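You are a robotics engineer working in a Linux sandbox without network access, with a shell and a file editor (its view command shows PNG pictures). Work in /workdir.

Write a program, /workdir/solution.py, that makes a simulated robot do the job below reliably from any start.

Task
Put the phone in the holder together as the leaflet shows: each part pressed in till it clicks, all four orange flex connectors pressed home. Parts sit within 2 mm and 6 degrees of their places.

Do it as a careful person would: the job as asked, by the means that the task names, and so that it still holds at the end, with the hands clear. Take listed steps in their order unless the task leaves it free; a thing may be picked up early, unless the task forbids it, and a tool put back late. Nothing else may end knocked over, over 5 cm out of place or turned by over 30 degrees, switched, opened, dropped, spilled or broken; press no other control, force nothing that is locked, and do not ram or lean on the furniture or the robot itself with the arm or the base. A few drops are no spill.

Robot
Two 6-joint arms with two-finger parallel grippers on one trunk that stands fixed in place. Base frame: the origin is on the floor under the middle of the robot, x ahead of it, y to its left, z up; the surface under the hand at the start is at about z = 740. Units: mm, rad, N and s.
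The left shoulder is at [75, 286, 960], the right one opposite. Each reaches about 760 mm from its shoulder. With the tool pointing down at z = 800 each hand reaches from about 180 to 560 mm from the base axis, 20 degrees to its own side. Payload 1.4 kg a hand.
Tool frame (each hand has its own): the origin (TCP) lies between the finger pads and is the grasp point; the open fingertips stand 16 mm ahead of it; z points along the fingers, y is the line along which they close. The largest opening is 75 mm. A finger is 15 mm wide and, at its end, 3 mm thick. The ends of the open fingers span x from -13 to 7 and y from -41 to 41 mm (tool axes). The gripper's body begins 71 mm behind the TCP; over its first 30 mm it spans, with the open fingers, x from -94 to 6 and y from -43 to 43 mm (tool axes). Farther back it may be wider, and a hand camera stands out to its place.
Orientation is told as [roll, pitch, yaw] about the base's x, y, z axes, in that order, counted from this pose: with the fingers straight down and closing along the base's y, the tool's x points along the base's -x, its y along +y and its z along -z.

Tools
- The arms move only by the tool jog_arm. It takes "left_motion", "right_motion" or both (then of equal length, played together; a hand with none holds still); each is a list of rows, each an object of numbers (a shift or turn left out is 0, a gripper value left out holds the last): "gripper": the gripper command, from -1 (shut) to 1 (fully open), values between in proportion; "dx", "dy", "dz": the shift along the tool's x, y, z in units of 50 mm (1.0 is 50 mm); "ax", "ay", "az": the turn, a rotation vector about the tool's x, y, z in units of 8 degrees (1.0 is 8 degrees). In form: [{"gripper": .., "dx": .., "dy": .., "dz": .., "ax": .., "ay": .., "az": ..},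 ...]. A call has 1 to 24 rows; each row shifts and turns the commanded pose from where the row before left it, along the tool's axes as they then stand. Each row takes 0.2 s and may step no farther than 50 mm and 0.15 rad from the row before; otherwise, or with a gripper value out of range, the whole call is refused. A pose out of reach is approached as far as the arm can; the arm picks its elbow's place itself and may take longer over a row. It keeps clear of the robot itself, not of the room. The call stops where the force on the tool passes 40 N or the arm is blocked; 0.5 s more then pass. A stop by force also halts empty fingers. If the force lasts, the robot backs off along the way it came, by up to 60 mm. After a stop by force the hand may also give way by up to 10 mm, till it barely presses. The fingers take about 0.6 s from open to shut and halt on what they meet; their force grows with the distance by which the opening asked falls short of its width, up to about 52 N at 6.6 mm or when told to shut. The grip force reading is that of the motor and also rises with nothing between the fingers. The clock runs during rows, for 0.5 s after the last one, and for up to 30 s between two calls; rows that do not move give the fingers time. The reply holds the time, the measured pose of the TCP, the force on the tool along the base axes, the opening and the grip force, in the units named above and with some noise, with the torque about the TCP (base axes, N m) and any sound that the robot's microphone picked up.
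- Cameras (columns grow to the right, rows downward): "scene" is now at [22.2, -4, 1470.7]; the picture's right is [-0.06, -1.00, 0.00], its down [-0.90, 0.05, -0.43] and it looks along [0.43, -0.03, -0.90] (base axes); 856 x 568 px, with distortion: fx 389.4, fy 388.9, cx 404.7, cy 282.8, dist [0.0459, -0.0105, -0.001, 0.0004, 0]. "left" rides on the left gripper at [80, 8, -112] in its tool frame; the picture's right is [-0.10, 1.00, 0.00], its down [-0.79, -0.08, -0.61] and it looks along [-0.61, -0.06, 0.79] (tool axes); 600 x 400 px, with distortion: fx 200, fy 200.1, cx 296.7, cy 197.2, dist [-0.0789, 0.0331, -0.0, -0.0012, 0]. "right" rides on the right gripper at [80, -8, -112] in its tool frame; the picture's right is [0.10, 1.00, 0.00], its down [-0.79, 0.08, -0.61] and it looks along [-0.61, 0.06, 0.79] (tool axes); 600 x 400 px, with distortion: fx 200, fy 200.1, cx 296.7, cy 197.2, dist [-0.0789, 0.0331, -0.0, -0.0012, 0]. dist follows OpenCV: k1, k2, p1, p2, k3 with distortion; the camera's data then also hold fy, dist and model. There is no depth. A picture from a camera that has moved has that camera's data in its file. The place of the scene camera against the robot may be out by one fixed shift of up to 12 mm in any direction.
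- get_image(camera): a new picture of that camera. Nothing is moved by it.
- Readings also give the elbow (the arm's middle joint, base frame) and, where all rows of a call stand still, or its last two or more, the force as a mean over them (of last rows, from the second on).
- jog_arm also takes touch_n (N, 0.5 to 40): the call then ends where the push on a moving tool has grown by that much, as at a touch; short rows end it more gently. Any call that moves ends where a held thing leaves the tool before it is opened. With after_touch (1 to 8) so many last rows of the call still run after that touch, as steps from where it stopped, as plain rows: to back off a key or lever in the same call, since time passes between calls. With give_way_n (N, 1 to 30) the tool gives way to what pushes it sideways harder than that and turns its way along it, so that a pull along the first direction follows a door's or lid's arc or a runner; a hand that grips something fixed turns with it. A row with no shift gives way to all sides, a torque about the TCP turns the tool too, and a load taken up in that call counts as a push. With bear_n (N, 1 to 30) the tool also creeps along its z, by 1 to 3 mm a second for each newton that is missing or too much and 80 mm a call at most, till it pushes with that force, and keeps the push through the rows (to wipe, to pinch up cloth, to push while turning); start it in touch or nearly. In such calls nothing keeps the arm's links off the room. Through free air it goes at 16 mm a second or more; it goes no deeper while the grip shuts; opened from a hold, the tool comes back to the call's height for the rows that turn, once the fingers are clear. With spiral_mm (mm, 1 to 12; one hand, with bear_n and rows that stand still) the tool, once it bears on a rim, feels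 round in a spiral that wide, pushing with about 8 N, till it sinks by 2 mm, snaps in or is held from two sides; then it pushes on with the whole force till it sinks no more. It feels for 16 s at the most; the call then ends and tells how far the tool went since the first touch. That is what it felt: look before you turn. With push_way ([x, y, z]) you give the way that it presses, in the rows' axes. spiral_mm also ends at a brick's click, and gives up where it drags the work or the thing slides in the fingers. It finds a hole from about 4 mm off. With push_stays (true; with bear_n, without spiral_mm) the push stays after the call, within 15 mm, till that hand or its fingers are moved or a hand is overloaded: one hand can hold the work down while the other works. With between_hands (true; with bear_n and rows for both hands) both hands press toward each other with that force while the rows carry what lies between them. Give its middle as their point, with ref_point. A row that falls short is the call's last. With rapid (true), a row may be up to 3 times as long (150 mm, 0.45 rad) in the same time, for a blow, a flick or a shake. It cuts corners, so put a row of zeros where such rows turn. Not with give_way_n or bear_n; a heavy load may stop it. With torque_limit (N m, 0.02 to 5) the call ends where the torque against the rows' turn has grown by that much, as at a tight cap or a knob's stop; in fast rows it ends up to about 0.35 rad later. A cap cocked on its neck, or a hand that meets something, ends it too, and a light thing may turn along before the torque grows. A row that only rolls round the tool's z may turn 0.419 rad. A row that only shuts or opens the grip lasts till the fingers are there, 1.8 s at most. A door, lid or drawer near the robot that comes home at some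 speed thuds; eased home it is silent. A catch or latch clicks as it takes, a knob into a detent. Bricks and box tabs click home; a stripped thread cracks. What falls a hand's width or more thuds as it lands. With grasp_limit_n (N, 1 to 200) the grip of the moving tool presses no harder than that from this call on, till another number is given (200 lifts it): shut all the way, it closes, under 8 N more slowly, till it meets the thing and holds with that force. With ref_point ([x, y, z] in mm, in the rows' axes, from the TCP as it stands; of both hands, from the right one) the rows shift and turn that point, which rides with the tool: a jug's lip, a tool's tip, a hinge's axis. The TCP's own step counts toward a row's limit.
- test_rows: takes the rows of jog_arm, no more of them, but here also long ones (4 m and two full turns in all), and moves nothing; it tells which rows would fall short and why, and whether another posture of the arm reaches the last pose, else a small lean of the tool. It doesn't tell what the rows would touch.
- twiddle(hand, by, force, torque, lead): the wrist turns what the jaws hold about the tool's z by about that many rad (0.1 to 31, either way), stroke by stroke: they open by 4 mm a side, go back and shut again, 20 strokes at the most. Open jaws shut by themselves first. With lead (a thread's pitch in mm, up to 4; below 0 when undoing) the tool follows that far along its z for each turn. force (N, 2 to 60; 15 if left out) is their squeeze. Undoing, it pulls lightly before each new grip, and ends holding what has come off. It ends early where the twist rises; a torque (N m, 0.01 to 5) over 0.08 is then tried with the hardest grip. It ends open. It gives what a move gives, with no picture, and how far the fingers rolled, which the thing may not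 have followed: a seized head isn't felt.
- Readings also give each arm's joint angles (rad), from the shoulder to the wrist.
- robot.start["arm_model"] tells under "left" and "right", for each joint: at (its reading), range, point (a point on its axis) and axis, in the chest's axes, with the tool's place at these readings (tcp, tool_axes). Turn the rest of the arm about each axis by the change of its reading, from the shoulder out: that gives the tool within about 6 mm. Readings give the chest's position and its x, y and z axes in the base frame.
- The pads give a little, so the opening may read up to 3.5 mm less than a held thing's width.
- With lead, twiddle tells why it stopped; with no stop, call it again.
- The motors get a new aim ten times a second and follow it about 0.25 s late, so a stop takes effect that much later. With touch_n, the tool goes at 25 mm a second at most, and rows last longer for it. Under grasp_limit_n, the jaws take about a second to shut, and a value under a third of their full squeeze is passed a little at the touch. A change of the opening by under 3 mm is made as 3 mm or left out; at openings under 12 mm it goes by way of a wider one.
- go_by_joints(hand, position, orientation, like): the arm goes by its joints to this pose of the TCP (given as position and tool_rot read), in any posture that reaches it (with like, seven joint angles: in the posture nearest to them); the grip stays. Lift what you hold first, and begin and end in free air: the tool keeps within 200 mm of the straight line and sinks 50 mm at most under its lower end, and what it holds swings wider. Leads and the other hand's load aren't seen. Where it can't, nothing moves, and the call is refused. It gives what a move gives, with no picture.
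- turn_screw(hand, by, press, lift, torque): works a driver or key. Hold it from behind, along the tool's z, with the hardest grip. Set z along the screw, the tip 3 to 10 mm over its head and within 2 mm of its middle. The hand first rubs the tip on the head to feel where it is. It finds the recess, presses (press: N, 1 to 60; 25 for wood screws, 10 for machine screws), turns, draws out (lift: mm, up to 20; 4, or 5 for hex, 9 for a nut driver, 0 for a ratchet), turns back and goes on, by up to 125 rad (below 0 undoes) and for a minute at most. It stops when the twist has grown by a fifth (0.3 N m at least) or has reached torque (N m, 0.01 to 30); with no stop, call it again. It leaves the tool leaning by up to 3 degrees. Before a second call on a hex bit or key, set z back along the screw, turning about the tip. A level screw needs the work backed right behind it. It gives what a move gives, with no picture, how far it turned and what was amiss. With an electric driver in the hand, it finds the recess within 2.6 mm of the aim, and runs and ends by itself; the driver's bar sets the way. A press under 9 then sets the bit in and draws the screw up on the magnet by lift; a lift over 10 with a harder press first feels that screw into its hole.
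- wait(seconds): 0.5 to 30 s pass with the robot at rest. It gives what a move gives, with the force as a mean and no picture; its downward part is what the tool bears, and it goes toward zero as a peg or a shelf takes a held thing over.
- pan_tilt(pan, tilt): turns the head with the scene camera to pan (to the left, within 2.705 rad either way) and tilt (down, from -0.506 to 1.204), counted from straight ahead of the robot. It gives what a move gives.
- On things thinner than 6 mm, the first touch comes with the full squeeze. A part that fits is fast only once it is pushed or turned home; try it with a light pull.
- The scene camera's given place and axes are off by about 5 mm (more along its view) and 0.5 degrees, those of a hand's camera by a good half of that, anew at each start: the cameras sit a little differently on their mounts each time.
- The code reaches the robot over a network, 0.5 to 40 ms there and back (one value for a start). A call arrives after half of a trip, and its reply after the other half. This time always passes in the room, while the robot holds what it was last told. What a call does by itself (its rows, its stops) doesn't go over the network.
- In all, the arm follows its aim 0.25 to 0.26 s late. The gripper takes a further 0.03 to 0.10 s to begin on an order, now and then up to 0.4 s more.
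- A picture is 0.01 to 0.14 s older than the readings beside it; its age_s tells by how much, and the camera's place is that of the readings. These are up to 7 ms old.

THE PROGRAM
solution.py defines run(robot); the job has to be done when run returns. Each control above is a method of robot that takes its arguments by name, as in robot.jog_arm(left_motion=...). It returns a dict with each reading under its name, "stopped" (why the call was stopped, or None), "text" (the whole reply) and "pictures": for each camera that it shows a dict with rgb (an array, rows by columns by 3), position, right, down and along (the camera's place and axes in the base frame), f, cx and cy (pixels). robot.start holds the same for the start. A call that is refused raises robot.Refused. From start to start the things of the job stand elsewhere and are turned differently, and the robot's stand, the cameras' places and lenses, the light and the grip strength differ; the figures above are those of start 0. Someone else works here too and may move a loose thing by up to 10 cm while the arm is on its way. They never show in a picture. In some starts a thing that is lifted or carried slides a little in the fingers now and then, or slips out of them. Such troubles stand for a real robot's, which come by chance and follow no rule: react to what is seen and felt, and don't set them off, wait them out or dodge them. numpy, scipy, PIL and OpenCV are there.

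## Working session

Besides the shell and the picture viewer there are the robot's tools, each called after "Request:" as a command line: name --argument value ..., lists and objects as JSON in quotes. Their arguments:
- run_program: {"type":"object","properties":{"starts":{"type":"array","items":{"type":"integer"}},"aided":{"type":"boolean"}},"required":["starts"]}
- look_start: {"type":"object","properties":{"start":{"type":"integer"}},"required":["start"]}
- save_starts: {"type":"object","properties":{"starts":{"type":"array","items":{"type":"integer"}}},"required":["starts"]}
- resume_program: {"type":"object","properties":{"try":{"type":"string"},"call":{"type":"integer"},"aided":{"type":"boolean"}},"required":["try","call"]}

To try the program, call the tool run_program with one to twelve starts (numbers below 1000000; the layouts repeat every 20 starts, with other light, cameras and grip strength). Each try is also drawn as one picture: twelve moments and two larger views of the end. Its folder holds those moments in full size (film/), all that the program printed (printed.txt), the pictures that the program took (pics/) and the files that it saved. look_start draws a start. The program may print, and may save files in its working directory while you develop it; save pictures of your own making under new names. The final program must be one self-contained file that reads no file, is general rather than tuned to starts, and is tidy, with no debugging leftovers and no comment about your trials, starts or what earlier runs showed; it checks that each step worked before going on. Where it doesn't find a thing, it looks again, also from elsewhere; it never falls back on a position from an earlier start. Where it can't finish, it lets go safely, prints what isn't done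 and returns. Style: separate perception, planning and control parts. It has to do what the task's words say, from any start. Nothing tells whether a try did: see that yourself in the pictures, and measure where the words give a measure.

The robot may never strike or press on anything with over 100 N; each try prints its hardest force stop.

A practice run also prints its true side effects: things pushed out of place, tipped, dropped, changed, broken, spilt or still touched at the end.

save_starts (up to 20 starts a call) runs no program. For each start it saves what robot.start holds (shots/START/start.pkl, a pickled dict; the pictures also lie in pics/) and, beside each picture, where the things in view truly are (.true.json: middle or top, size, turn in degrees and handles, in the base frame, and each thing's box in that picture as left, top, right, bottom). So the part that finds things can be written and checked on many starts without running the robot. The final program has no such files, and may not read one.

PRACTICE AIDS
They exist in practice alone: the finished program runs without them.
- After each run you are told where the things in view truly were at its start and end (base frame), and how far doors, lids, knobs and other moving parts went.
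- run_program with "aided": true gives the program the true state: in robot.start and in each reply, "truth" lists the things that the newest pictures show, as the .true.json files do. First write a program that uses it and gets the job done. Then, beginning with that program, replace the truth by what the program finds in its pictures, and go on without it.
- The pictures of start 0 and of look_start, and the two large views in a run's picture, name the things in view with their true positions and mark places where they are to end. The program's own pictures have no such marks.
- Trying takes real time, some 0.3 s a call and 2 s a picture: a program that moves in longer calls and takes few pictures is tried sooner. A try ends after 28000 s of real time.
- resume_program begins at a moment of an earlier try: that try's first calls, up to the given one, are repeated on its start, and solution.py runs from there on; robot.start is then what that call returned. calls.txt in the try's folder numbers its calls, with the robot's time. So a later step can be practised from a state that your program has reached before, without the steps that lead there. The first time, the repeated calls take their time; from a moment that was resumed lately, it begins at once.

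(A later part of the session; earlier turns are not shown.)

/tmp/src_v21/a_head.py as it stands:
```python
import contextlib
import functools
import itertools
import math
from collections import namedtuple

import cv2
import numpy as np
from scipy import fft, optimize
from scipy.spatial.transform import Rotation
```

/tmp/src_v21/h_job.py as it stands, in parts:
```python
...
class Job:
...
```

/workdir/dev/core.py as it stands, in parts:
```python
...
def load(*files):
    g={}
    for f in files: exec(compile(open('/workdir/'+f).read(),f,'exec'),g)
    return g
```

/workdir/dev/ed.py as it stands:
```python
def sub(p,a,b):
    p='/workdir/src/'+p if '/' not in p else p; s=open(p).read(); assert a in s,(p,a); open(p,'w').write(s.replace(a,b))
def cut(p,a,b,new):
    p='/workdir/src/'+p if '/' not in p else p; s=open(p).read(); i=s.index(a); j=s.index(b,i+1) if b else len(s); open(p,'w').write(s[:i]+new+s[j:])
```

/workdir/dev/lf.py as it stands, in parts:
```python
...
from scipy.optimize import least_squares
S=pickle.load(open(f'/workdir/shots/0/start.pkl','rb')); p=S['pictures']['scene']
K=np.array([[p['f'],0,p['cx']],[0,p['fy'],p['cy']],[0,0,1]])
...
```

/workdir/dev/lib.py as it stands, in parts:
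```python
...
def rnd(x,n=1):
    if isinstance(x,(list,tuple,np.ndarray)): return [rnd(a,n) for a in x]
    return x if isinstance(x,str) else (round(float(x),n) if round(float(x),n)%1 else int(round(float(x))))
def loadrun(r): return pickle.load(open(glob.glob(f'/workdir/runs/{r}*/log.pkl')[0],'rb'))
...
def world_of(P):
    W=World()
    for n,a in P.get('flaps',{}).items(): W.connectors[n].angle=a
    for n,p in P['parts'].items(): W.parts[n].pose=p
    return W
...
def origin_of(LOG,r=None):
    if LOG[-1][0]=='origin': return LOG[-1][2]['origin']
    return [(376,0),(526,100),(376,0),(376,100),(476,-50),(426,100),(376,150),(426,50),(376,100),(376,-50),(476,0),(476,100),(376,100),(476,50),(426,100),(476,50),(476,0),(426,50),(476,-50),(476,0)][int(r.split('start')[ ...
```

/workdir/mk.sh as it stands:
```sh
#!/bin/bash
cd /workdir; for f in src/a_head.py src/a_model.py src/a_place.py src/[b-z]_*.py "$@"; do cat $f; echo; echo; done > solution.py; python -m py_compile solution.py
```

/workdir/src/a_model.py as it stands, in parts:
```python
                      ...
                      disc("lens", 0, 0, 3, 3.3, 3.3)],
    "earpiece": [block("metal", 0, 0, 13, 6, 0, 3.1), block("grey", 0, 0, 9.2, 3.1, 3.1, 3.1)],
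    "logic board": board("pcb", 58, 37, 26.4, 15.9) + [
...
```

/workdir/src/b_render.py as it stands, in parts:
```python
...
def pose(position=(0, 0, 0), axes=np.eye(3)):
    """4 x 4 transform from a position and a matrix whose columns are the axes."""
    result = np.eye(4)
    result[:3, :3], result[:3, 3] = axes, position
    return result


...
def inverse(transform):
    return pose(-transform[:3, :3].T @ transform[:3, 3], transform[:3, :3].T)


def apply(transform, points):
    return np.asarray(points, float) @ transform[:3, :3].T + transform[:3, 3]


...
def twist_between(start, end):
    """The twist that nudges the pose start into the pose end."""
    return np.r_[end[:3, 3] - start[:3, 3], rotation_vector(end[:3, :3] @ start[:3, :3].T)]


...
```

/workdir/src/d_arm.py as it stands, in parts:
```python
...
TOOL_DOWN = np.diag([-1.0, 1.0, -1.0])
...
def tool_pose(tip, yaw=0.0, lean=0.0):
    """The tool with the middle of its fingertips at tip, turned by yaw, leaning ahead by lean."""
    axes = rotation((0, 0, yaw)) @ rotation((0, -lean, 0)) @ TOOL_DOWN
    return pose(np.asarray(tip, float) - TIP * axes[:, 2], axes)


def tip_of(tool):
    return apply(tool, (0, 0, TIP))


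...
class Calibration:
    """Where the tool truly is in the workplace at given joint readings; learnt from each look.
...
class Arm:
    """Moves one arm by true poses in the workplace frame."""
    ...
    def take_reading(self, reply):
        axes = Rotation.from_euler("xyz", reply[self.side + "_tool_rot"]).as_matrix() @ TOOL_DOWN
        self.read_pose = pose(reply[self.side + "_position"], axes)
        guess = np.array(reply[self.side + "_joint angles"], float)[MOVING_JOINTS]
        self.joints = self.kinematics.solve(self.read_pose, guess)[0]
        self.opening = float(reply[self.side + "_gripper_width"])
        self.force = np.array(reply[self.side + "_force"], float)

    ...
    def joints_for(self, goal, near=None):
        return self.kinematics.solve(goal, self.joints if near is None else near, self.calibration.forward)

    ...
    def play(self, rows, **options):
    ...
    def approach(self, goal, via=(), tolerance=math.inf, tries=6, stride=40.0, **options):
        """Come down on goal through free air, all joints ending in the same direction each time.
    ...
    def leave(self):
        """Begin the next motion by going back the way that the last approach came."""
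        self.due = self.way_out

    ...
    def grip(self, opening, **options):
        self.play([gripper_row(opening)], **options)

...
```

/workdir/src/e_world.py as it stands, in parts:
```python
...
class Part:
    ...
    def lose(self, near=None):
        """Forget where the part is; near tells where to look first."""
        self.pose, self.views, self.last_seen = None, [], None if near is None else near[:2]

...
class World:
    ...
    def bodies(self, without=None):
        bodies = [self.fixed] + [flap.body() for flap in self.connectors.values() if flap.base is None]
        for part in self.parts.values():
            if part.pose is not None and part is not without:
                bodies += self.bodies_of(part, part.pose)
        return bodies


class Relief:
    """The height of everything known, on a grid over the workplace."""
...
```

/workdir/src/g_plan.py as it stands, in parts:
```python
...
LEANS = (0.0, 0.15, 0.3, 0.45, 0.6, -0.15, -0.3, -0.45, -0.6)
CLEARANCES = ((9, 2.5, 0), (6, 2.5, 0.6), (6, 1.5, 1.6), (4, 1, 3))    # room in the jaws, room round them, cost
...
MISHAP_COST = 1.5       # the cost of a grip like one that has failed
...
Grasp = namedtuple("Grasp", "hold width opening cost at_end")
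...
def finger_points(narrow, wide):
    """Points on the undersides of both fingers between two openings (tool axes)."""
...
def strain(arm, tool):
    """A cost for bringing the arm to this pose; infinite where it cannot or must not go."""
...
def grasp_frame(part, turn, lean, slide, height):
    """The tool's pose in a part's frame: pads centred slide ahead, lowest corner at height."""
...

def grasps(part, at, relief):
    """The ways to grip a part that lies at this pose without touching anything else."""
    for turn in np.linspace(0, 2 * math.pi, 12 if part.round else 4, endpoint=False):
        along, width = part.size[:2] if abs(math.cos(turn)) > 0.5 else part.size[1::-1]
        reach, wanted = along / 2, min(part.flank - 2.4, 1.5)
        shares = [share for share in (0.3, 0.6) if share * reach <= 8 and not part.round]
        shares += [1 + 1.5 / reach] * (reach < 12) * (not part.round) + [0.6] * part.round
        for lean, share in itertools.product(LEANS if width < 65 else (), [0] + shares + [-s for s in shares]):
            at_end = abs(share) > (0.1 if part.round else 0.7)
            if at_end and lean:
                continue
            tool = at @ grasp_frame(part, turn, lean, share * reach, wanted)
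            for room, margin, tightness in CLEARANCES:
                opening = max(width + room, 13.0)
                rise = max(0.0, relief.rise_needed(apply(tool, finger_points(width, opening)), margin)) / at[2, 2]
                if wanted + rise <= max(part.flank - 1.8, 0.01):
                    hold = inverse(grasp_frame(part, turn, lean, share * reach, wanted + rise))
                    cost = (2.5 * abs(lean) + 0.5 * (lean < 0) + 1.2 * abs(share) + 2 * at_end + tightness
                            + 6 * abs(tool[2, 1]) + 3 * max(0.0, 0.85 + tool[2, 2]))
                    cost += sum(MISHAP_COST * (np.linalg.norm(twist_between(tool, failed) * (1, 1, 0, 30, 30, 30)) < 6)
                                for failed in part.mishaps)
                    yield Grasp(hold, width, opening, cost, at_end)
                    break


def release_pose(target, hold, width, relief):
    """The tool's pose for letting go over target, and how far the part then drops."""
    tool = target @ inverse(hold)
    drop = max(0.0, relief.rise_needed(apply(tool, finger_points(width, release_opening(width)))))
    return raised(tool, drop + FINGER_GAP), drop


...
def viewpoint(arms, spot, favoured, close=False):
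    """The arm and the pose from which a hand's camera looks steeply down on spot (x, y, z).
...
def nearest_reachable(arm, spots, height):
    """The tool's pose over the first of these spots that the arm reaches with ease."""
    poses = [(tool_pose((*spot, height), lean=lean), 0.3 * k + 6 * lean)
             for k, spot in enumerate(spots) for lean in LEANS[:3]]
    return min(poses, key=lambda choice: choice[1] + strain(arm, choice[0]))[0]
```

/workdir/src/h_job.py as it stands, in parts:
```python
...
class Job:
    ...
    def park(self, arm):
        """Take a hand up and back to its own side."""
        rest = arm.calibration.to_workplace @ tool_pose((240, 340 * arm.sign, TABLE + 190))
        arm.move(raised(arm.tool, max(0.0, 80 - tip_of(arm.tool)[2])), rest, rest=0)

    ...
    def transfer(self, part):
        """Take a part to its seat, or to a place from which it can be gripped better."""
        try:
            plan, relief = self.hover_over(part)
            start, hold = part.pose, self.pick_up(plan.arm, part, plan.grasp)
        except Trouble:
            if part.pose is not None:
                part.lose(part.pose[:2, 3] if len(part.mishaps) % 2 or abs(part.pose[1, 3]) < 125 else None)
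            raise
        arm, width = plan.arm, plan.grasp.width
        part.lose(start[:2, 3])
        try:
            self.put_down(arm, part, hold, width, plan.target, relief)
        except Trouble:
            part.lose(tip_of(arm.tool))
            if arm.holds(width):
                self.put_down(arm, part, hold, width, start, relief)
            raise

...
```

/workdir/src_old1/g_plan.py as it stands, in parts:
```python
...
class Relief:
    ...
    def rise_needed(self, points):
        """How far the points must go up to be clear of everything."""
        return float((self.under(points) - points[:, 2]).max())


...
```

```bash
cd /workdir/dev && python - <<'EOF'
from ed import *
sub('h_job.py','part.lose(part.pose[:2, 3] if len(part.mishaps) % 2 or abs(part.pose[1, 3]) < 125 else None)','part.lose(None if len(part.mishaps) == 2 else part.pose[:2, 3])')
EOF
(python pl1.py 0 3 6 7 8 9 12 1 2 4 > /tmp/pl_a.txt & python pl1.py 5 10 11 13 14 15 16 17 18 19 > /tmp/pl_b.txt; wait); cat /tmp/pl_a.txt /tmp/pl_b.txt | awk '/==/{l=$3} /no way/{print l,$0} {for(i=1;i<=NF;i++) if($i=="cost" && $(i+1)>5) print l,$0}' | sed 's/, / /g; s/  */ /g' | cut -c1-150 | head -40; python - <<'EOF'
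from lib import *
LOG,PICS=loadrun('021_start171'); W=world_of(PICS[-1]); p=W.parts['earpiece']; R=Relief(W.bodies(p))
print([(rnd(g.cost),g.width,g.opening,g.at_end) for g in grasps(p,p.pose,R)])
L=[(376,0),(526,100),(376,100),(476,-50),(426,100),(376,150),(426,50),(376,-50),(476,0),(476,100),(476,50)]
S=pickle.load(open(f'/workdir/shots/0/start.pkl','rb'))
class Rb: start=S
A=[Arm(Rb,s) for s in('left','right')]
for o in L:
    out=[]
    for a in A:
        a.calibration=Calibration(a.kinematics,pose((*o,740)))
        t=nearest_reachable(a,[(x,y*a.sign) for x,y in ((-100,85),(-125,95),(-88,100))],-5); out.append((rnd(tip_of(t)[:2],0),rnd(t[0,2]),rnd(min(99,strain(a,t)))))
    bad=[]
    for s in [(x,y) for x in(-130,-80,40) for y in (-300,-225,0,225,300)]:
        try: viewpoint(A,np.r_[s,0],A[0])
        except Trouble: bad.append(s)
    print(o,str(out).replace(', ',' '),bad)
EOF
```

```text
Traceback (most recent call last):
  File "/workdir/dev/pl1.py", line 24, in <module>
    try: m,rel=plan_transfer(W,A,p,fav)
               ~~~~~~~~~~~~~^^^^^^^^^^^
  File "/workdir/src/g_plan.py", line 150, in plan_transfer
    options = list(grasps(part, part.pose, relief))
  File "/workdir/src/g_plan.py", line 70, in grasps
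    shares += [1 + 1.5 / reach] * (reach < 12) * (not part.round) + [0.6] * part.round
              ~~~~~~~~~~~~~~~~~~^~~~~~~~~~~~~~
TypeError: can't multiply sequence by non-int of type 'numpy.bool'
Traceback (most recent call last):
  File "/workdir/dev/pl1.py", line 24, in <module>
    try: m,rel=plan_transfer(W,A,p,fav)
               ~~~~~~~~~~~~~^^^^^^^^^^^
  File "/workdir/src/g_plan.py", line 150, in plan_transfer
    options = list(grasps(part, part.pose, relief))
  File "/workdir/src/g_plan.py", line 70, in grasps
    shares += [1 + 1.5 / reach] * (reach < 12) * (not part.round) + [0.6] * part.round
              ~~~~~~~~~~~~~~~~~~^~~~~~~~~~~~~~
TypeError: can't multiply sequence by non-int of type 'numpy.bool'
Traceback (most recent call last):
  File "<stdin>", line 3, in <module>
  File "/workdir/src/g_plan.py", line 70, in grasps
    shares += [1 + 1.5 / reach] * (reach < 12) * (not part.round) + [0.6] * part.round
              ~~~~~~~~~~~~~~~~~~^~~~~~~~~~~~~~
TypeError: can't multiply sequence by non-int of type 'numpy.bool'
```

```bash
cd /workdir/dev && python - <<'EOF'
from ed import *
cut('g_plan.py','def grasps(','def release_pose(','''def grip_offsets(part, reach):
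    """Where along a part the pads may lie, as shares of its reach, and whether that is its very end."""
    offsets = [] if part.round else [(share, False) for share in (0.3, 0.6) if share * reach <= 8]
    if reach < 12:
        offsets.append((0.6 if part.round else 1 + 1.5 / reach, True))
    return [(0.0, False)] + [(sign * share, at_end) for share, at_end in offsets for sign in (-1, 1)]


def grasps(part, at, relief):
    """The ways to grip a part that lies at this pose without touching anything else."""
    wanted = min(part.flank - 2.4, 1.5)
    for turn in np.linspace(0, 2 * math.pi, 12 if part.round else 4, endpoint=False):
        along, width = part.size[:2] if abs(math.cos(turn)) > 0.5 else part.size[1::-1]
        for lean, (share, at_end) in itertools.product(LEANS, grip_offsets(part, along / 2)):
            if width > 65 or at_end and lean:
                continue
            tool = at @ grasp_frame(part, turn, lean, share * along / 2, wanted)
            for room, margin, tightness in CLEARANCES:
                opening = max(width + room, 13.0)
                rise = max(0.0, relief.rise_needed(apply(tool, finger_points(width, opening)), margin)) / at[2, 2]
                if wanted + rise <= max(part.flank - 1.8, 0.01):
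                    hold = inverse(grasp_frame(part, turn, lean, share * along / 2, wanted + rise))
                    failures = sum(np.linalg.norm(twist_between(tool, failed) * (1, 1, 0, 30, 30, 30)) < 6
                                   for failed in part.mishaps)
                    cost = (2.5 * abs(lean) + 0.5 * (lean < 0) + 1.2 * abs(share) + 2 * at_end + tightness
                            + 6 * abs(tool[2, 1]) + 3 * max(0.0, 0.85 + tool[2, 2]) + MISHAP_COST * failures)
                    yield Grasp(hold, width, opening, cost, at_end)
                    break


''')
EOF
(python pl1.py 0 3 6 7 8 9 12 1 2 4 > /tmp/pl_a.txt & python pl1.py 5 10 11 13 14 15 16 17 18 19 > /tmp/pl_b.txt; wait); cat /tmp/pl_a.txt /tmp/pl_b.txt | awk '/==/{l=$3} /no way/{print l,$0} {for(i=1;i<=NF;i++) if($i=="cost" && $(i+1)>5.5) print l,$0}' | sed 's/, / /g; s/  */ /g; s/tip.*open/open/' | cut -c1-150 | head -30; cat > /tmp/q.py <<'EOF'
import sys; sys.path.insert(0,'/workdir/dev')
from lib import *
LOG,PICS=loadrun('021_start171'); W=world_of(PICS[-1]); p=W.parts['earpiece']; R=Relief(W.bodies(p))
print([(rnd(g.cost),rnd(g.width),rnd(g.opening),g.at_end) for g in grasps(p,p.pose,R)])
L=[(376,0),(526,100),(376,100),(476,-50),(376,150),(376,-50)]
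S=pickle.load(open(f'/workdir/shots/0/start.pkl','rb'))
class Rb: start=S
A=[Arm(Rb,s) for s in('left','right')]
for o in L:
    out=[]
    for a in A:
        a.calibration=Calibration(a.kinematics,pose((*o,740)))
        t=nearest_reachable(a,[(x,y*a.sign) for x,y in ((-100,85),(-125,95),(-88,100))],-5); out.append((rnd(tip_of(t)[:2],0),rnd(t[0,2]),rnd(min(99,strain(a,t)))))
    bad=[]
    for s in [(x,y) for x in(-130,-80,40) for y in (-300,-225,0,225,300)]:
        try: viewpoint(A,np.r_[s,0],A[0])
        except Trouble: bad.append(s)
    print(o,str(out).replace(', ',' '),bad)
EOF
python /tmp/q.py
```

```text
1 pouch battery r from [42 -183 10] to [-158 60 0] -90 yaw 0 lean 0.6 open 67.0 drop 0 cost 9.6 t 6.4
[(3.5, 6, 15, True)]
(376, 0) [([-100 85] 0 0) ([-100 -85] 0 0)] []
(526, 100) [([-100 85] 0 0) ([-125 -95] 0 0)] []
(376, 100) [([-100 85] 0 0) ([-100 -85] 0 0.1)] []
(476, -50) [([-100 85] 0 0) ([-100 -85] 0 0)] []
(376, 150) [([-100 85] 0 0) ([-100 -85] 0 0.1)] []
(376, -50) [([-100 85] 0 0) ([-100 -85] 0 0)] []
```

```bash
cd /workdir && ./mk.sh dev/x2.py
```

```text
(no output)
```

Request:
run_program --starts '[202,208,211,205,206,210]' --aided true

```text
start 202: the program ran to its end; ended at 798 s after 463 calls; force stops 0; side effects: none; picture: runs/023_start202/film.png
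truly, at the start (base frame, mm): selfie camera middle [261.0, 155.0, 752.0], turned -82.0 degrees; earpiece middle [318.0, 277.0, 745.0], turned -111.0 degrees; light sensor middle [261.0, 275.0, 752.0], turned -85.0 degrees; logic board middle [421.0, 174.0, 751.0], turned -96.0 degrees; copper shield middle [351.0, 162.0, 744.0], turned -63.0 degrees; tin shield middle [317.0, 233.0, 749.0], turned -117.0 degrees; main camera middle [350.0, 272.0, 745.0], turned -61.0 degrees; wide-angle camera middle [364.0, 225.0, 752.0], turned -95.0 degrees; port board middle [266.0, -189.0, 745.0], turned -86.0 degrees; brass shield middle [303.0, -275.0, 744.0], turned -105.0 degrees; vibration motor middle [264.0, -287.0, 752.0], turned -90.0 degrees; loudspeaker middle [355.0, -215.0, 745.0], turned -102.0 degrees; earphone jack middle [351.0, -271.0, 745.0], turned -86.0 degrees; pouch battery middle [413.0, -186.0, 752.0], turned -87.0 degrees; camera cover middle [414.0, 278.0, 750.0], turned -86.0 degrees; speaker cover middle [422.0, -283.0, 750.0], turned -92.0 degrees
truly, at the end (base frame, mm): logic board middle [376.0, 51.0, 758.0], turned -90.0 degrees; main camera middle [355.0, 61.0, 760.0], turned -90.0 degrees; wide-angle camera middle [354.0, 43.0, 760.0], turned -89.0 degrees; pouch battery middle [376.0, -9.0, 759.0], turned -90.0 degrees; camera cover middle [376.0, 56.0, 761.0], turned -90.0 degrees; speaker cover middle [376.0, -65.0, 761.0], turned -90.0 degrees; round cell middle [258.0, -530.0, 752.0], turned -90.0 degrees; round cell middle [307.0, -530.0, 752.0], turned 90.0 degrees; round cell middle [357.0, -530.0, 752.0], turned -90.0 degrees; contact plate middle [438.0, -525.0, 752.0], turned -90.0 degrees; round cell middle [258.0, -630.0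, 752.0], turned 90.0 degrees; round cell middle [307.0, -630.0, 752.0], turned -90.0 degrees; contact plate middle [438.0, -580.0, 752.0], turned -90.0 degrees; round cell middle [357.0, -630.0, 752.0], turned 90.0 degrees; phone frame middle [376.0, 0.0, 757.0], turned -90.0 degrees; contact plate middle [438.0, -635.0, 752.0], turned -90.0 degrees
truly, parts that move: pouch battery connector turns from 0 (shut) to 125 (open) degrees: -0 at the start, -0 to -0 on the way, -0 at the end; display connector turns from 0 (shut) to 125 (open) degrees: -0 at the start, -0 to -0 on the way, -0 at the end; fingerprint connector turns from 0 (shut) to 125 (open) degrees: -0 at the start, -0 to -0 on the way, -0 at the end
153 c80 p21 TROUBLE the left hand has come down on something
165 c88 p24 search earpiece ['earpi'] [-57.9 277.4 3] T[-0.1 -0.4 0.5] y1 t0/0
798 c463 p83 FINAL unseen [] vibra [-0.4 -0.7 0.6] y6 t0
done 16 4 clock 798 calls 463 pics 84 real 1314 cpu 100

start 208: the program ran to its end; ended at 842 s after 476 calls; force stops 0; side effects: none; picture: runs/023_start208/film.png
truly, at the start (base frame, mm): selfie camera middle [261.0, 255.0, 752.0], turned -82.0 degrees; earpiece middle [300.0, 358.0, 745.0], turned -103.0 degrees; light sensor middle [261.0, 375.0, 752.0], turned -85.0 degrees; logic board middle [421.0, 270.0, 751.0], turned -94.0 degrees; copper shield middle [364.0, 293.0, 744.0], turned -89.0 degrees; tin shield middle [296.0, 321.0, 744.0], turned -87.0 degrees; main camera middle [255.0, 284.0, 745.0], turned -80.0 degrees; wide-angle camera middle [364.0, 325.0, 752.0], turned -95.0 degrees; port board middle [264.0, -63.0, 752.0], turned -85.0 degrees; brass shield middle [269.0, -118.0, 744.0], turned -73.0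 degrees; vibration motor middle [264.0, -187.0, 752.0], turned -90.0 degrees; loudspeaker middle [332.0, -66.0, 749.0], turned -84.0 degrees; earphone jack middle [335.0, -135.0, 745.0], turned -85.0 degrees; pouch battery middle [418.0, -83.0, 752.0], turned -87.0 degrees; camera cover middle [415.0, 378.0, 750.0], turned -81.0 degrees; speaker cover middle [418.0, -187.0, 750.0], turned -94.0 degrees
truly, at the end (base frame, mm): logic board middle [376.0, 152.0, 758.0], turned -90.0 degrees; main camera middle [355.0, 162.0, 760.0], turned -90.0 degrees; wide-angle camera middle [354.0, 143.0, 760.0], turned -89.0 degrees; pouch battery middle [376.0, 91.0, 759.0], turned -90.0 degrees; camera cover middle [376.0, 156.0, 761.0], turned -90.0 degrees; speaker cover middle [376.0, 35.0, 761.0], turned -90.0 degrees; round cell middle [258.0, -430.0, 752.0], turned -90.0 degrees; round cell middle [307.0, -430.0, 752.0], turned 90.0 degrees; round cell middle [357.0, -430.0, 752.0], turned -90.0 degrees; round cell middle [258.0, -530.0, 752.0], turned 90.0 degrees; round cell middle [307.0, -530.0, 752.0], turned -90.0 degrees; round cell middle [357.0, -530.0, 752.0], turned 90.0 degrees; contact plate middle [438.0, -425.0, 752.0], turned -90.0 degrees; contact plate middle [438.0, -480.0, 752.0], turned -90.0 degrees; phone frame middle [376.0, 100.0, 757.0], turned -90.0 degrees; contact plate middle [438.0, -535.0, 752.0], turned -90.0 degrees
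truly, parts that move: display connector turns from 0 (shut) to 125 (open) degrees: 120 at the start, -0 to 120 on the way, -0 at the end; fingerprint connector turns from 0 (shut) to 125 (open) degrees: 120 at the start, -0 to 120 on the way, -0 at the end; pouch battery connector turns from 0 (shut) to 125 (open) degrees: 95 at the start, -0 to 95 on the way, -0 at the end; port connector turns from 0 (shut) to 125 (open) degrees: 120 at the start, -0 to 120 on the way, -0 at the end
470 c249 p50 put vibratio [-1.1 -1.9 0] [-1.8 -1.9 0] 0.89 T[-2.4 -1.7 1.6] y0 t1/0 2
842 c476 p80 FINAL unseen [] vibra [0.6 0.3 0.6] y-30 t0
done 16 4 clock 842 calls 476 pics 81 real 1473 cpu 139

start 211: the program ran to its end; ended at 1399 s after 764 calls; force stops 0; side effects: none; picture: runs/023_start211/film.png
truly, at the start (base frame, mm): light sensor middle [361.0, 375.0, 752.0], turned -85.0 degrees; logic board middle [521.0, 270.0, 751.0], turned -94.0 degrees; copper shield middle [416.0, 260.0, 751.0], turned -61.0 degrees; tin shield middle [438.0, 298.0, 744.0], turned -82.0 degrees; main camera middle [460.0, 389.0, 745.0], turned -58.0 degrees; port board middle [365.0, -56.0, 752.0], turned -83.0 degrees; brass shield middle [430.0, -174.0, 744.0], turned -73.0 degrees; vibration motor middle [364.0, -187.0, 752.0], turned -90.0 degrees; loudspeaker middle [433.0, -78.0, 745.0], turned -104.0 degrees; pouch battery middle [515.0, -88.0, 752.0], turned -88.0 degrees; camera cover middle [528.0, 380.0, 750.0], turned -87.0 degrees; speaker cover middle [518.0, -187.0, 750.0], turned -94.0 degrees; phone frame middle [476.0, 100.0, 757.0], turned -90.0 degrees
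truly, at the end (base frame, mm): logic board middle [476.0, 152.0, 758.0], turned -90.0 degrees; main camera middle [455.0, 162.0, 760.0], turned -89.0 degrees; wide-angle camera middle [454.0, 143.0, 760.0], turned -90.0 degrees; pouch battery middle [476.0, 91.0, 759.0], turned -90.0 degrees; camera cover middle [476.0, 156.0, 761.0], turned -90.0 degrees; speaker cover middle [476.0, 35.0, 761.0], turned -88.0 degrees; round cell middle [358.0, -430.0, 752.0], turned -90.0 degrees; round cell middle [408.0, -430.0, 752.0], turned 90.0 degrees; round cell middle [358.0, -530.0, 752.0], turned 90.0 degrees; round cell middle [458.0, -430.0, 752.0], turned -90.0 degrees; round cell middle [408.0, -530.0, 752.0], turned -90.0 degrees; round cell middle [458.0, -530.0, 752.0], turned 90.0 degrees; contact plate middle [538.0, -425.0, 752.0], turned -90.0 degrees; contact plate middle [538.0, -480.0, 752.0], turned -90.0 degrees; phone frame middle [476.0, 100.0, 757.0], turned -90.0 degrees; contact plate middle [538.0, -535.0, 752.0], turned -90.0 degrees
truly, parts that move: display connector turns from 0 (shut) to 125 (open) degrees: 120 at the start, -0 to 120.1 on the way, -0 at the end; port connector turns from 0 (shut) to 125 (open) degrees: 120 at the start, -0 to 125 on the way, -0 at the end; pouch battery connector turns from 0 (shut) to 125 (open) degrees: 95 at the start, -0 to 95 on the way, -0 at the end; fingerprint connector turns from 0 (shut) to 125 (open) degrees: 120 at the start, -0 to 120.1 on the way, -0 at the end
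561 c285 p57 put brass sh [-0.3 0.3 0] [3.2 -4.6 0.4] 0.91 T[-0.1 -4.5 5.9] y1 t2/0 1
634 c324 p65 put brass sh [-0.8 0.6 0] [1.8 2.8 0.3] 0.89 T[-0.1 2.5 4.9] y-2 t6/0 2
725 c377 p71 press vibratio False [-10.1 -4.7 26.8] [32.4 -58.2 25.3] [1.6 -2.2 -7.2] n 11
768 c401 p74 press vibratio False [-0.8 1.4 26.7] [27.7 -63.2 24.6] [-0.8 1 -7.6] n 11
784 c411 p76 TROUBLE the fingers missed the vibration motor
797 c419 p79 search vibration motor ['vibra'] [30.3 -61.1 18.5] T[0 -0.2 0] y-8 t18/15
824 c428 p81 TROUBLE the left hand does not get to [ 30. -61.  22.]
875 c447 p88 search vibration motor ['vibra'] [27 -58 18.2] T[0 0 0.3] y1 t0/0
914 c467 p89 press vibratio False [-2.1 1 29.3] [31 -55.3 23.8] [-0.4 2.6 -8.1] n 13
945 c484 p92 press vibratio True [-0.5 -0.5 21.6] [27.8 -63.9 25.6] [-0.6 1.8 -7] n 7
994 c514 p95 press earphone False [-7.5 -6 25.5] [25.8 -72.2 27.1] [0.8 -2.3 -8.2] n 12
1016 c530 p96 press earphone False [-8.9 -3.9 26.8] [26.6 -70.8 26.3] [0.5 -2.7 -7.7] n 11
1031 c541 p98 TROUBLE the fingers missed the earphone jack
1048 c550 p101 search earphone jack ['earph'] [23.2 -71.8 17.6] T[-0.7 -0.2 0.4] y0 t0/14
1048 c550 p101 TROUBLE no way was found to grip the earphone jack and bring it to its seat
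1067 c558 p104 search earphone jack ['earph'] [23.1 -71.8 17.7] T[-0.7 -0.2 0.4] y1 t0/14
1094 c573 p105 press earphone False [-1.3 0.2 25] [26.2 -69.4 25.6] [0.2 1.5 -8] n 11
1399 c764 p129 FINAL unseen []
done 16 4 clock 1399 calls 764 pics 130 real 2202 cpu 167

start 205: the program ran to its end; ended at 667 s after 343 calls; force stops 0; side effects: none; picture: runs/023_start205/film.png
truly, at the start (base frame, mm): earpiece middle [351.0, 382.0, 745.0], turned -110.0 degrees; light sensor middle [311.0, 375.0, 752.0], turned -85.0 degrees; logic board middle [466.0, 265.0, 751.0], turned -95.0 degrees; copper shield middle [339.0, 285.0, 744.0], turned -101.0 degrees; tin shield middle [403.0, 258.0, 744.0], turned -82.0 degrees; main camera middle [397.0, 356.0, 745.0], turned -78.0 degrees; wide-angle camera middle [414.0, 325.0, 752.0], turned -95.0 degrees; port board middle [313.0, -93.0, 745.0], turned -82.0 degrees; brass shield middle [372.0, -174.0, 744.0], turned -81.0 degrees; vibration motor middle [314.0, -187.0, 752.0], turned -90.0 degrees; loudspeaker middle [406.0, -87.0, 745.0], turned -106.0 degrees; earphone jack middle [358.0, -123.0, 745.0], turned -81.0 degrees; pouch battery middle [469.0, -89.0, 752.0], turned -92.0 degrees; camera cover middle [483.0, 371.0, 750.0], turned -83.0 degrees; speaker cover middle [468.0, -187.0, 750.0], turned -94.0 degrees; display connector middle [431.0, 128.0, 765.0], turned to 120.0 degrees (shut 0.0, open 125.0)
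truly, at the end (base frame, mm): selfie camera middle [426.0, 176.0, 759.0], turned -91.0 degrees; earpiece middle [446.0, 176.0, 759.0], turned -90.0 degrees; light sensor middle [407.0, 176.0, 759.0], turned -90.0 degrees; logic board middle [426.0, 152.0, 758.0], turned -90.0 degrees; copper shield middle [426.0, 158.0, 760.0], turned -88.0 degrees; tin shield middle [447.0, 158.0, 760.0], turned -90.0 degrees; main camera middle [405.0, 162.0, 760.0], turned -89.0 degrees; wide-angle camera middle [404.0, 143.0, 760.0], turned -90.0 degrees; port board middle [428.0, 34.0, 760.0], turned -89.0 degrees; brass shield middle [372.0, -174.0, 744.0], turned -81.0 degrees; vibration motor middle [314.0, -187.0, 752.0], turned -90.0 degrees; loudspeaker middle [406.0, -87.0, 745.0], turned -106.0 degrees; earphone jack middle [358.0, -123.0, 745.0], turned -81.0 degrees; pouch battery middle [469.0, -89.0, 752.0], turned -92.0 degrees; camera cover middle [483.0, 371.0, 750.0], turned -83.0 degrees; speaker cover middle [468.0, -187.0, 750.0], turned -94.0 degrees
truly, parts that move: display connector turns from 0 (shut) to 125 (open) degrees: 120 at the start, 120 to 120 on the way, 120 at the end; fingerprint connector turns from 0 (shut) to 125 (open) degrees: 120 at the start, 120 to 120 on the way, 120 at the end; port connector turns from 0 (shut) to 125 (open) degrees: 120 at the start, 120 to 120 on the way, 120 at the end
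473 c240 p46 put port boa [1.9 0.6 0] [3 -0.1 2.6] 0.71 T[3 -0.1 1.3] y2 t5/0 1
494 c250 p47 TROUBLE the fingers missed the port board
512 c259 p50 search port board ['port '] [2.9 -65.9 17.1] T[-0.9 -0.1 1.1] y0 t5/0
512 c259 p50 TROUBLE no way was found to grip the port board and bring it to its seat
526 c267 p53 search port board ['port '] [2.8 -66 18.1] T[-0.6 0 0.1] y0 t5/6
526 c267 p53 TROUBLE no way was found to grip the port board and bring it to its seat
542 c275 p56 search port board ['port '] [2.7 -66 17.6] T[-0.7 0 0.6] y0 t5/0
542 c275 p56 TROUBLE no way was found to grip the port board and bring it to its seat
557 c283 p59 search port board ['port '] [2.7 -66 17.6] T[-0.7 0 0.6] y0 t5/0
557 c283 p59 TROUBLE no way was found to grip the port board and bring it to its seat
572 c291 p62 search port board ['port '] [2.7 -66 17.6] T[-0.7 0 0.6] y0 t5/0
572 c291 p62 TROUBLE no way was found to grip the port board and bring it to its seat
586 c299 p65 search port board ['port '] [2.7 -66 17.6] T[-0.7 0 0.6] y0 t5/0
586 c299 p65 TROUBLE no way was found to grip the port board and bring it to its seat
601 c307 p68 search port board ['port '] [2.8 -66 18.2] T[-0.6 0 0] y-0 t5/6
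601 c307 p68 TROUBLE no way was found to grip the port board and bring it to its seat
617 c315 p71 search port board ['port '] [2.7 -66 17.6] T[-0.7 0 0.6] y0 t5/0
617 c315 p71 TROUBLE no way was found to grip the port board and bring it to its seat
631 c323 p74 search port board ['port '] [2.7 -66 17.6] T[-0.7 0 0.6] y0 t5/0
631 c323 p74 TROUBLE no way was found to grip the port board and bring it to its seat
646 c331 p77 search port board ['port '] [2.7 -66 17.6] T[-0.7 0 0.6] y0 t5/0
646 c331 p77 TROUBLE no way was found to grip the port board and bring it to its seat
661 c339 p80 search port board ['port '] [2.7 -66 17.6] T[-0.7 0 0.6] y0 t5/0
Stopped: no way was found to grip the port board and bring it to its seat. Not done: port board, brass shield, vibration motor, earphone jack, loudspeaker, display connector, fingerprint connector, port connector, pouch battery, battery connector, speaker cover, camera cover.
667 c343 p80 FINAL unseen ['port ', 'brass', 'vibra', 'earph', 'louds', 'pouch', 'speak', 'camer']
done 8 0 clock 667 calls 343 pics 81 real 1102 cpu 110

start 206: the program ran to its end; ended at 768 s after 437 calls; force stops 0; side effects: none; picture: runs/023_start206/film.png
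truly, at the start (base frame, mm): earpiece middle [264.0, 396.0, 745.0], turned -96.0 degrees; light sensor middle [261.0, 425.0, 752.0], turned -85.0 degrees; logic board middle [421.0, 320.0, 751.0], turned -94.0 degrees; copper shield middle [312.0, 304.0, 751.0], turned -83.0 degrees; tin shield middle [331.0, 423.0, 744.0], turned -83.0 degrees; main camera middle [355.0, 318.0, 745.0], turned -89.0 degrees; wide-angle camera middle [364.0, 375.0, 752.0], turned -95.0 degrees; port board middle [264.0, -13.0, 752.0], turned -85.0 degrees; brass shield middle [306.0, -59.0, 744.0], turned -95.0 degrees; vibration motor middle [264.0, -137.0, 752.0], turned -90.0 degrees; loudspeaker middle [360.0, -50.0, 745.0], turned -104.0 degrees; earphone jack middle [346.0, -134.0, 745.0], turned -82.0 degrees; pouch battery middle [418.0, -33.0, 752.0], turned -87.0 degrees; camera cover middle [434.0, 425.0, 750.0], turned -90.0 degrees; speaker cover middle [418.0, -137.0, 750.0], turned -94.0 degrees; display connector middle [381.0, 178.0, 765.0], turned to 120.0 degrees (shut 0.0, open 125.0)
truly, at the end (base frame, mm): logic board middle [376.0, 202.0, 758.0], turned -90.0 degrees; main camera middle [355.0, 212.0, 760.0], turned -90.0 degrees; wide-angle camera middle [354.0, 193.0, 760.0], turned -90.0 degrees; pouch battery middle [376.0, 141.0, 759.0], turned -90.0 degrees; camera cover middle [376.0, 206.0, 761.0], turned -90.0 degrees; speaker cover middle [376.0, 85.0, 761.0], turned -92.0 degrees; round cell middle [258.0, -380.0, 752.0], turned -90.0 degrees; round cell middle [307.0, -380.0, 752.0], turned 90.0 degrees; round cell middle [357.0, -380.0, 752.0], turned -90.0 degrees; round cell middle [258.0, -480.0, 752.0], turned 90.0 degrees; round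 cell middle [307.0, -480.0, 752.0], turned -90.0 degrees; round cell middle [357.0, -480.0, 752.0], turned 90.0 degrees; contact plate middle [438.0, -375.0, 752.0], turned -90.0 degrees; contact plate middle [438.0, -430.0, 752.0], turned -90.0 degrees; phone frame middle [376.0, 150.0, 757.0], turned -90.0 degrees; contact plate middle [438.0, -485.0, 752.0], turned -90.0 degrees
truly, parts that move: display connector turns from 0 (shut) to 125 (open) degrees: 120 at the start, -0 to 120 on the way, -0 at the end; fingerprint connector turns from 0 (shut) to 125 (open) degrees: 120 at the start, -0 to 120 on the way, -0 at the end; pouch battery connector turns from 0 (shut) to 125 (open) degrees: 95 at the start, 95 to 95 on the way, 95 at the end; port connector turns from 0 (shut) to 125 (open) degrees: 120 at the start, -0 to 120 on the way, -0 at the end
183 c95 p24 put earpiece [0 0.6 0] [-0.6 0 7.2] 0.85 T[-0.1 0.2 1.6] y8 t0/0 2
768 c437 p79 FINAL unseen []
done 16 4 clock 768 calls 437 pics 80 real 1260 cpu 97

start 210: the program ran to its end; ended at 986 s after 555 calls; force stops 0; side effects: none; picture: runs/023_start210/film.png
truly, at the start (base frame, mm): earpiece middle [400.0, 191.0, 745.0], turned -81.0 degrees; light sensor middle [361.0, 275.0, 752.0], turned -85.0 degrees; logic board middle [522.0, 168.0, 751.0], turned -96.0 degrees; copper shield middle [457.0, 177.0, 744.0], turned -59.0 degrees; tin shield middle [393.0, 268.0, 744.0], turned -85.0 degrees; main camera middle [363.0, 185.0, 745.0], turned -58.0 degrees; port board middle [369.0, -161.0, 752.0], turned -85.0 degrees; brass shield middle [416.0, -291.0, 744.0], turned -116.0 degrees; vibration motor middle [364.0, -287.0, 752.0], turned -90.0 degrees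; loudspeaker middle [451.0, -172.0, 745.0], turned -95.0 degrees; earphone jack middle [413.0, -228.0, 745.0], turned -85.0 degrees; pouch battery middle [514.0, -184.0, 752.0], turned -85.0 degrees; camera cover middle [528.0, 280.0, 750.0], turned -87.0 degrees; speaker cover middle [518.0, -287.0, 750.0], turned -94.0 degrees; phone frame middle [476.0, 0.0, 757.0], turned -90.0 degrees; display connector middle [481.0, 28.0, 765.0], turned to 120.0 degrees (shut 0.0, open 125.0)
truly, at the end (base frame, mm): logic board middle [476.0, 51.0, 758.0], turned -90.0 degrees; main camera middle [456.0, 61.0, 760.0], turned -90.0 degrees; wide-angle camera middle [454.0, 43.0, 760.0], turned -91.0 degrees; pouch battery middle [476.0, -9.0, 759.0], turned -90.0 degrees; camera cover middle [476.0, 56.0, 761.0], turned -89.0 degrees; speaker cover middle [476.0, -65.0, 761.0], turned -90.0 degrees; round cell middle [358.0, -530.0, 752.0], turned -90.0 degrees; round cell middle [407.0, -530.0, 752.0], turned 90.0 degrees; round cell middle [457.0, -530.0, 752.0], turned -90.0 degrees; round cell middle [358.0, -630.0, 752.0], turned 90.0 degrees; round cell middle [407.0, -630.0, 752.0], turned -90.0 degrees; contact plate middle [538.0, -525.0, 752.0], turned -90.0 degrees; round cell middle [457.0, -630.0, 752.0], turned 90.0 degrees; contact plate middle [538.0, -580.0, 752.0], turned -90.0 degrees
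truly, parts that move: display connector turns from 0 (shut) to 125 (open) degrees: 120 at the start, 120 to 120 on the way, 120 at the end; fingerprint connector turns from 0 (shut) to 125 (open) degrees: 120 at the start, 120 to 120 on the way, 120 at the end
364 c200 p38 put wide-ang [-1.1 1 0] [-1.8 1.4 0.4] 0.90 T[-1.3 1.1 1.9] y-0 t0/0 2
391 c218 p42 put wide-ang [0.8 0.2 0] [2.9 -1.1 0.7] 0.87 T[2.7 -0.9 0.9] y-0 t0/0 2
970 c542 p85 TROUBLE the left hand does not get to [ 1. 57. 26.]
986 c555 p85 FINAL unseen []
done 16 4 clock 986 calls 555 pics 86 real 1671 cpu 121
```

```bash
cd /workdir/dev && cat > tc2.py <<'EOF'
from lib import *
# tc2.py RUN "calls": readings relative to the first
LOG,PICS=loadrun(sys.argv[1]); O=np.r_[origin_of([('',)],sys.argv[1]),740]; p0=None
for i in eval('np.r_['+sys.argv[2]+']'):
    n,kw,o=LOG[i-1]
    if n=='jog_arm':
        s='left' if 'left_motion' in kw else 'right'; g=[r['gripper'] for r in kw[s+'_motion'] if 'gripper' in r]
        T=pose(o[s+'_position'],Rotation.from_euler('xyz',o[s+'_tool_rot']).as_matrix()@TOOL_DOWN); p=tip_of(T); p0=p if p0 is None else p0
        t=[t for t in o.get('truth') or [] if len(sys.argv)>3 and t['name'].startswith(sys.argv[3])]
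        print(i,len(kw[s+'_motion']),rnd((np.array(g)+1)*37.5) or '',rnd(p-p0),rnd(o[s+'_force'],0),o[s+'_gripper_width'],f"T{rnd(np.array(t[0]['centre'])-O,0)} t{t[0]['tilt']}" if t else '',o.get('heard') or '')
    else: print(i,n)
print(s,o[s+'_joint angles'] if n=='jog_arm' else '')
EOF
grep -A4 "hover port" ../runs/023_start205/notes.txt | head -4 | cut -c1-140; python tc2.py 023_start205 229:240 port | sed 's/, / /g'; grep -A4 "hover vibra" ../runs/023_start208/notes.txt | head -4| cut -c1-140;  python tc2.py 023_start208 236:247 vib | sed 's/, / /g'; grep -A3 "hover brass" ../runs/023_start211/notes.txt | head -4| cut -c1-140; python tc2.py 023_start211 275:285 brass | sed 's/, / /g'
```

```text
448 c226 p44 hover port boa [-113 -192.9 3] [0.1 -0.1 0 0.3] 0.67 T[0 -0.1 0.2] y0 t0/0
453 c229 p44 grip r [-0.6 0 0.5] 25.2 26.0 lean -0.2 yaw 97.1 n 3
457 c231 p45 held [-0.1 0.1 -0.1 -1.4 0.5 -0.2] T[0.4 -0.3 1.5] y-0 t4/0
473 c240 p46 put port boa [1.9 0.6 0] [3 -0.1 2.6] 0.71 T[3 -0.1 1.3] y2 t5/0 1
229 1 [0] [0 0 0] [-2 -1 8] 25.2 T[-113 -193 6] t4 
230 20  [114.9 127.5 22.1] [0 0 2] 25.2 T[3 -67 26] t4 
231 get_image
232 6  [111.1 125.6 18.1] [6 4 6] 25.2 T[-1 -69 22] t3 
233 8  [112.7 130.8 18.1] [-4 -5 3] 25.2 T[0 -64 22] t3 
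234 8  [113.5 129.5 18.3] [-3 -3 2] 25.2 T[1 -65 23] t3 
235 8  [111.6 127.8 18.3] [-5 -5 2] 25.2 T[-1 -67 22] t3 
236 8  [112.3 127.2 18.1] [-8 -8 3] 25.2 T[0 -67 23] t3 
237 8  [114.8 129.2 18.1] [-6 -7 1] 25.2 T[2 -65 22] t2 
238 1 [30] [116.6 130.4 17.5] [8 7 2] 30.0 T[3 -66 20] t5 
239 8  [110.3 127.3 27.5] [2 1 -2] 30.2 T[3 -66 20] t5 
right [0.771 1.075 0.0 0.951 1.011 1.461 -0.775]
439 c231 p47 hover vibratio [-111.7 -286.8 9.9] [0.3 0 0 0] 0.79 T[-0.3 -0.2 0.6] y0 t0/0
445 c235 p47 grip r [-1.5 0 -0.3] 8.7 9.8 lean 0.0 yaw -0.2 n 4
450 c237 p48 held [0.5 -0.1 -0.6 0 0.1 0.5] T[-1.6 -0.2 1.7] y-0 t3/0
470 c249 p50 put vibratio [-1.1 -1.9 0] [-1.8 -1.9 0] 0.89 T[-2.4 -1.7 1.6] y0 t1/0 2
236 21  [0 0 0] [0 1 3] 8.7 T[27 -58 28] t3 
237 get_image
238 6  [-1.7 -2.1 -6.7] [7 7 4] 8.7 T[25 -60 21] t4 
239 8  [-0.8 -0.2 -6.9] [-9 -9 2] 8.7 T[27 -58 21] t3 
240 8  [-1.8 -1 -6.3] [-7 -8 2] 8.7 T[26 -59 22] t4 
241 8  [-0.7 1.5 -6.3] [-8 -8 2] 8.7 T[27 -56 22] t3 
242 8  [-2.6 -1.5 -6.8] [7 5 4] 8.7 T[25 -60 21] t4 
243 8  [-2.4 -2.5 -6.4] [5 3 3] 8.7 T[25 -60 21] t4 
244 1 [13.8] [-2.5 -3.6 -6.3] [8 6 3] 13.6 T[25 -60 20] t1 
245 8  [-0.4 1 5.9] [-5 -6 0] 13.6 T[25 -60 20] t1 
246 1 [30] [-1.4 -0.3 5.2] [5 4 0] 29.8 T[25 -60 20] t1 
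right [0.749 1.138 0.0 0.829 1.129 1.58 0.717]
537 c271 p55 hover brass sh [-45.6 -274 3] [0.5 0.1 0 0.2] 0.93 T[-0.4 0 0] y0 t0/0
542 c274 p55 grip r [-0.8 0 0.6] 8.1 9.0 lean -0.3 yaw 16.7 n 3
546 c276 p56 held [-2.4 -1.3 -0.1 -0.7 1.8 0.4] T[-0.5 0.6 1.1] y-0 t5/1
561 c285 p57 put brass sh [-0.3 0.3 0] [3.2 -4.6 0.4] 0.91 T[-0.1 -4.5 5.9] y1 t2/0 1
275 20  [0 0 0] [-7 -6 0] 8.1 T[-5 -66 28] t5 
276 get_image
277 6  [5.2 1.7 -5] [-8 -8 1] 8.1 T[0 -65 23] t5 
278 8  [3.6 1.5 -4.2] [-7 -6 3] 8.1 T[0 -66 24] t5 
279 8  [4.6 0.4 -4.5] [-4 -5 2] 8.1 T[0 -67 23] t5 
280 8  [5.6 2.6 -3.9] [-9 -8 0] 8.1 T[2 -65 24] t5 
281 8  [4.1 1.6 -4.6] [-9 -8 2] 8.1 T[0 -66 23] t5 
282 1 [13] [4.8 3.6 -4.5] [7 6 4] 12.9 T[0 -65 23] t2 
283 8  [3.7 1.6 7.5] [-4 -4 0] 13.3 T[0 -68 35] t3 
284 1 [30] [3.3 0.5 6.5] [4 3 1] 30.3 T[0 -70 25] t2 
right [0.705 1.105 0.0 0.876 0.904 1.789 0.738]
```

```bash
cd /workdir/dev && cat > /tmp/q.py <<'EOF'
import sys; sys.path.insert(0,'/workdir/dev')
from lib import *
R=[]
for f in sorted(glob.glob('/workdir/runs/02[0-3]*/log.pkl')):
    LOG,PICS=pickle.load(open(f,'rb')); r=f.split('/')[-2]; rows=[]
    for P in PICS:
        if P['tag'][0]!='held': continue
        i=P['call']; s=P['side']; n=0
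        while i<len(LOG)-1 and LOG[i][0]=='jog_arm' and len(LOG[i][1].get(s+'_motion',[]))>1: i+=1; n+=1
        if LOG[i][0]!='jog_arm' or not n: continue
        a,b=LOG[i-1][2],LOG[i][2]
        tp=lambda o:tip_of(pose(o[s+'_position'],Rotation.from_euler('xyz',o[s+'_tool_rot']).as_matrix()@TOOL_DOWN))
        rows.append((n,np.linalg.norm((tp(b)-tp(a))[:2]),np.hypot(*a[s+'_force'][:2]),a[s+'_joint angles'][3],s=='left'))
    rows=np.array(rows); R.append(rows)
    if len(rows)>8: print(r,'tries',rnd(rows[:,0].mean()),'moved',rnd(np.percentile(rows[:,1],[50,90,100])))
R=np.vstack(R)
for lo,hi in((0.5,0.8),(0.8,1.0),(1.0,1.2),(1.2,1.4),(1.4,1.7),(1.7,2.6)):
    m=R[(R[:,3]>=lo)&(R[:,3]<hi)]
    if len(m): print('elbow',lo,len(m),'tries',rnd(m[:,0].mean()),'n6',int((m[:,0]>=6).sum()),'moved',rnd(np.percentile(m[:,1],[50,90,100])),'force',rnd(np.percentile(m[:,2],[10,50,90])))
EOF
python /tmp/q.py | sed 's/, / /g'
```

```text
020_start121 tries 3.3 moved [0.6 1.5 2]
021_start104 tries 3.3 moved [0.9 1.6 1.8]
021_start107 tries 2.5 moved [0.5 1.1 1.8]
021_start108 tries 2.2 moved [0.5 1 1.1]
021_start109 tries 3.1 moved [0.7 1.1 1.1]
023_start202 tries 2.4 moved [0.7 1.9 2.6]
023_start205 tries 3.8 moved [0.4 1.2 2.2]
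023_start206 tries 2.2 moved [0.5 1.3 2.1]
023_start208 tries 3.1 moved [0.7 1.6 2]
023_start210 tries 4.2 moved [0.6 1.7 2.3]
023_start211 tries 3.8 moved [0.4 1.2 2.1]
elbow 0.5 1 tries 5 n6 0 moved [0.3 0.3 0.3] force [13.1 13.1 13.1]
elbow 0.8 31 tries 4 n6 10 moved [0.7 2.1 2.3] force [1.6 6.9 11.9]
elbow 1.0 47 tries 3.3 n6 6 moved [0.7 1.6 2] force [0.6 4.2 9.6]
elbow 1.2 30 tries 3.4 n6 4 moved [0.5 1.3 1.8] force [0.8 2.6 7.8]
elbow 1.4 44 tries 2.6 n6 1 moved [0.6 1.1 2.1] force [0.6 1.4 6.4]
elbow 1.7 42 tries 2.4 n6 2 moved [0.5 1.5 2.6] force [0.5 1.3 3.2]
```

```bash
cd /workdir && cat > dev/x5.py <<'EOF'
import pickle
def run(robot):
    job=Job(robot)
    for arm in job.arms: job.park(arm)
    arm=job.arms[1]; goal=tool_pose((426,34,800),1.55,0.15)@np.eye(4); goal=arm.calibration.to_workplace@goal
    arm.approach(goal); arm.approach(goal); J=arm.joints_for(goal)[0]
    def rep(): 
        return str(np.round((arm.joints-J)*1000).astype(int).tolist()).replace(', ',' ')+f'{arm.force[0]:.0f}'
    def wait(t=0.5): arm.take_reading(robot.wait(seconds=t))
    for k in range(6):
        arm.leave(); arm.approach(goal); o=[rep()]
        for _ in range(4):
            wait() if k<3 else arm.play([{}])
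            o.append(rep())
        arm.grip(20+10*(k%2)); o.append('G'+rep()); wait(2); o.append(rep())
        print(*o)
    o=[]
    for _ in range(8): wait(); o.append(rep())
    print(*o)
EOF
./mk.sh dev/x5.py
```

```text
(no output)
```

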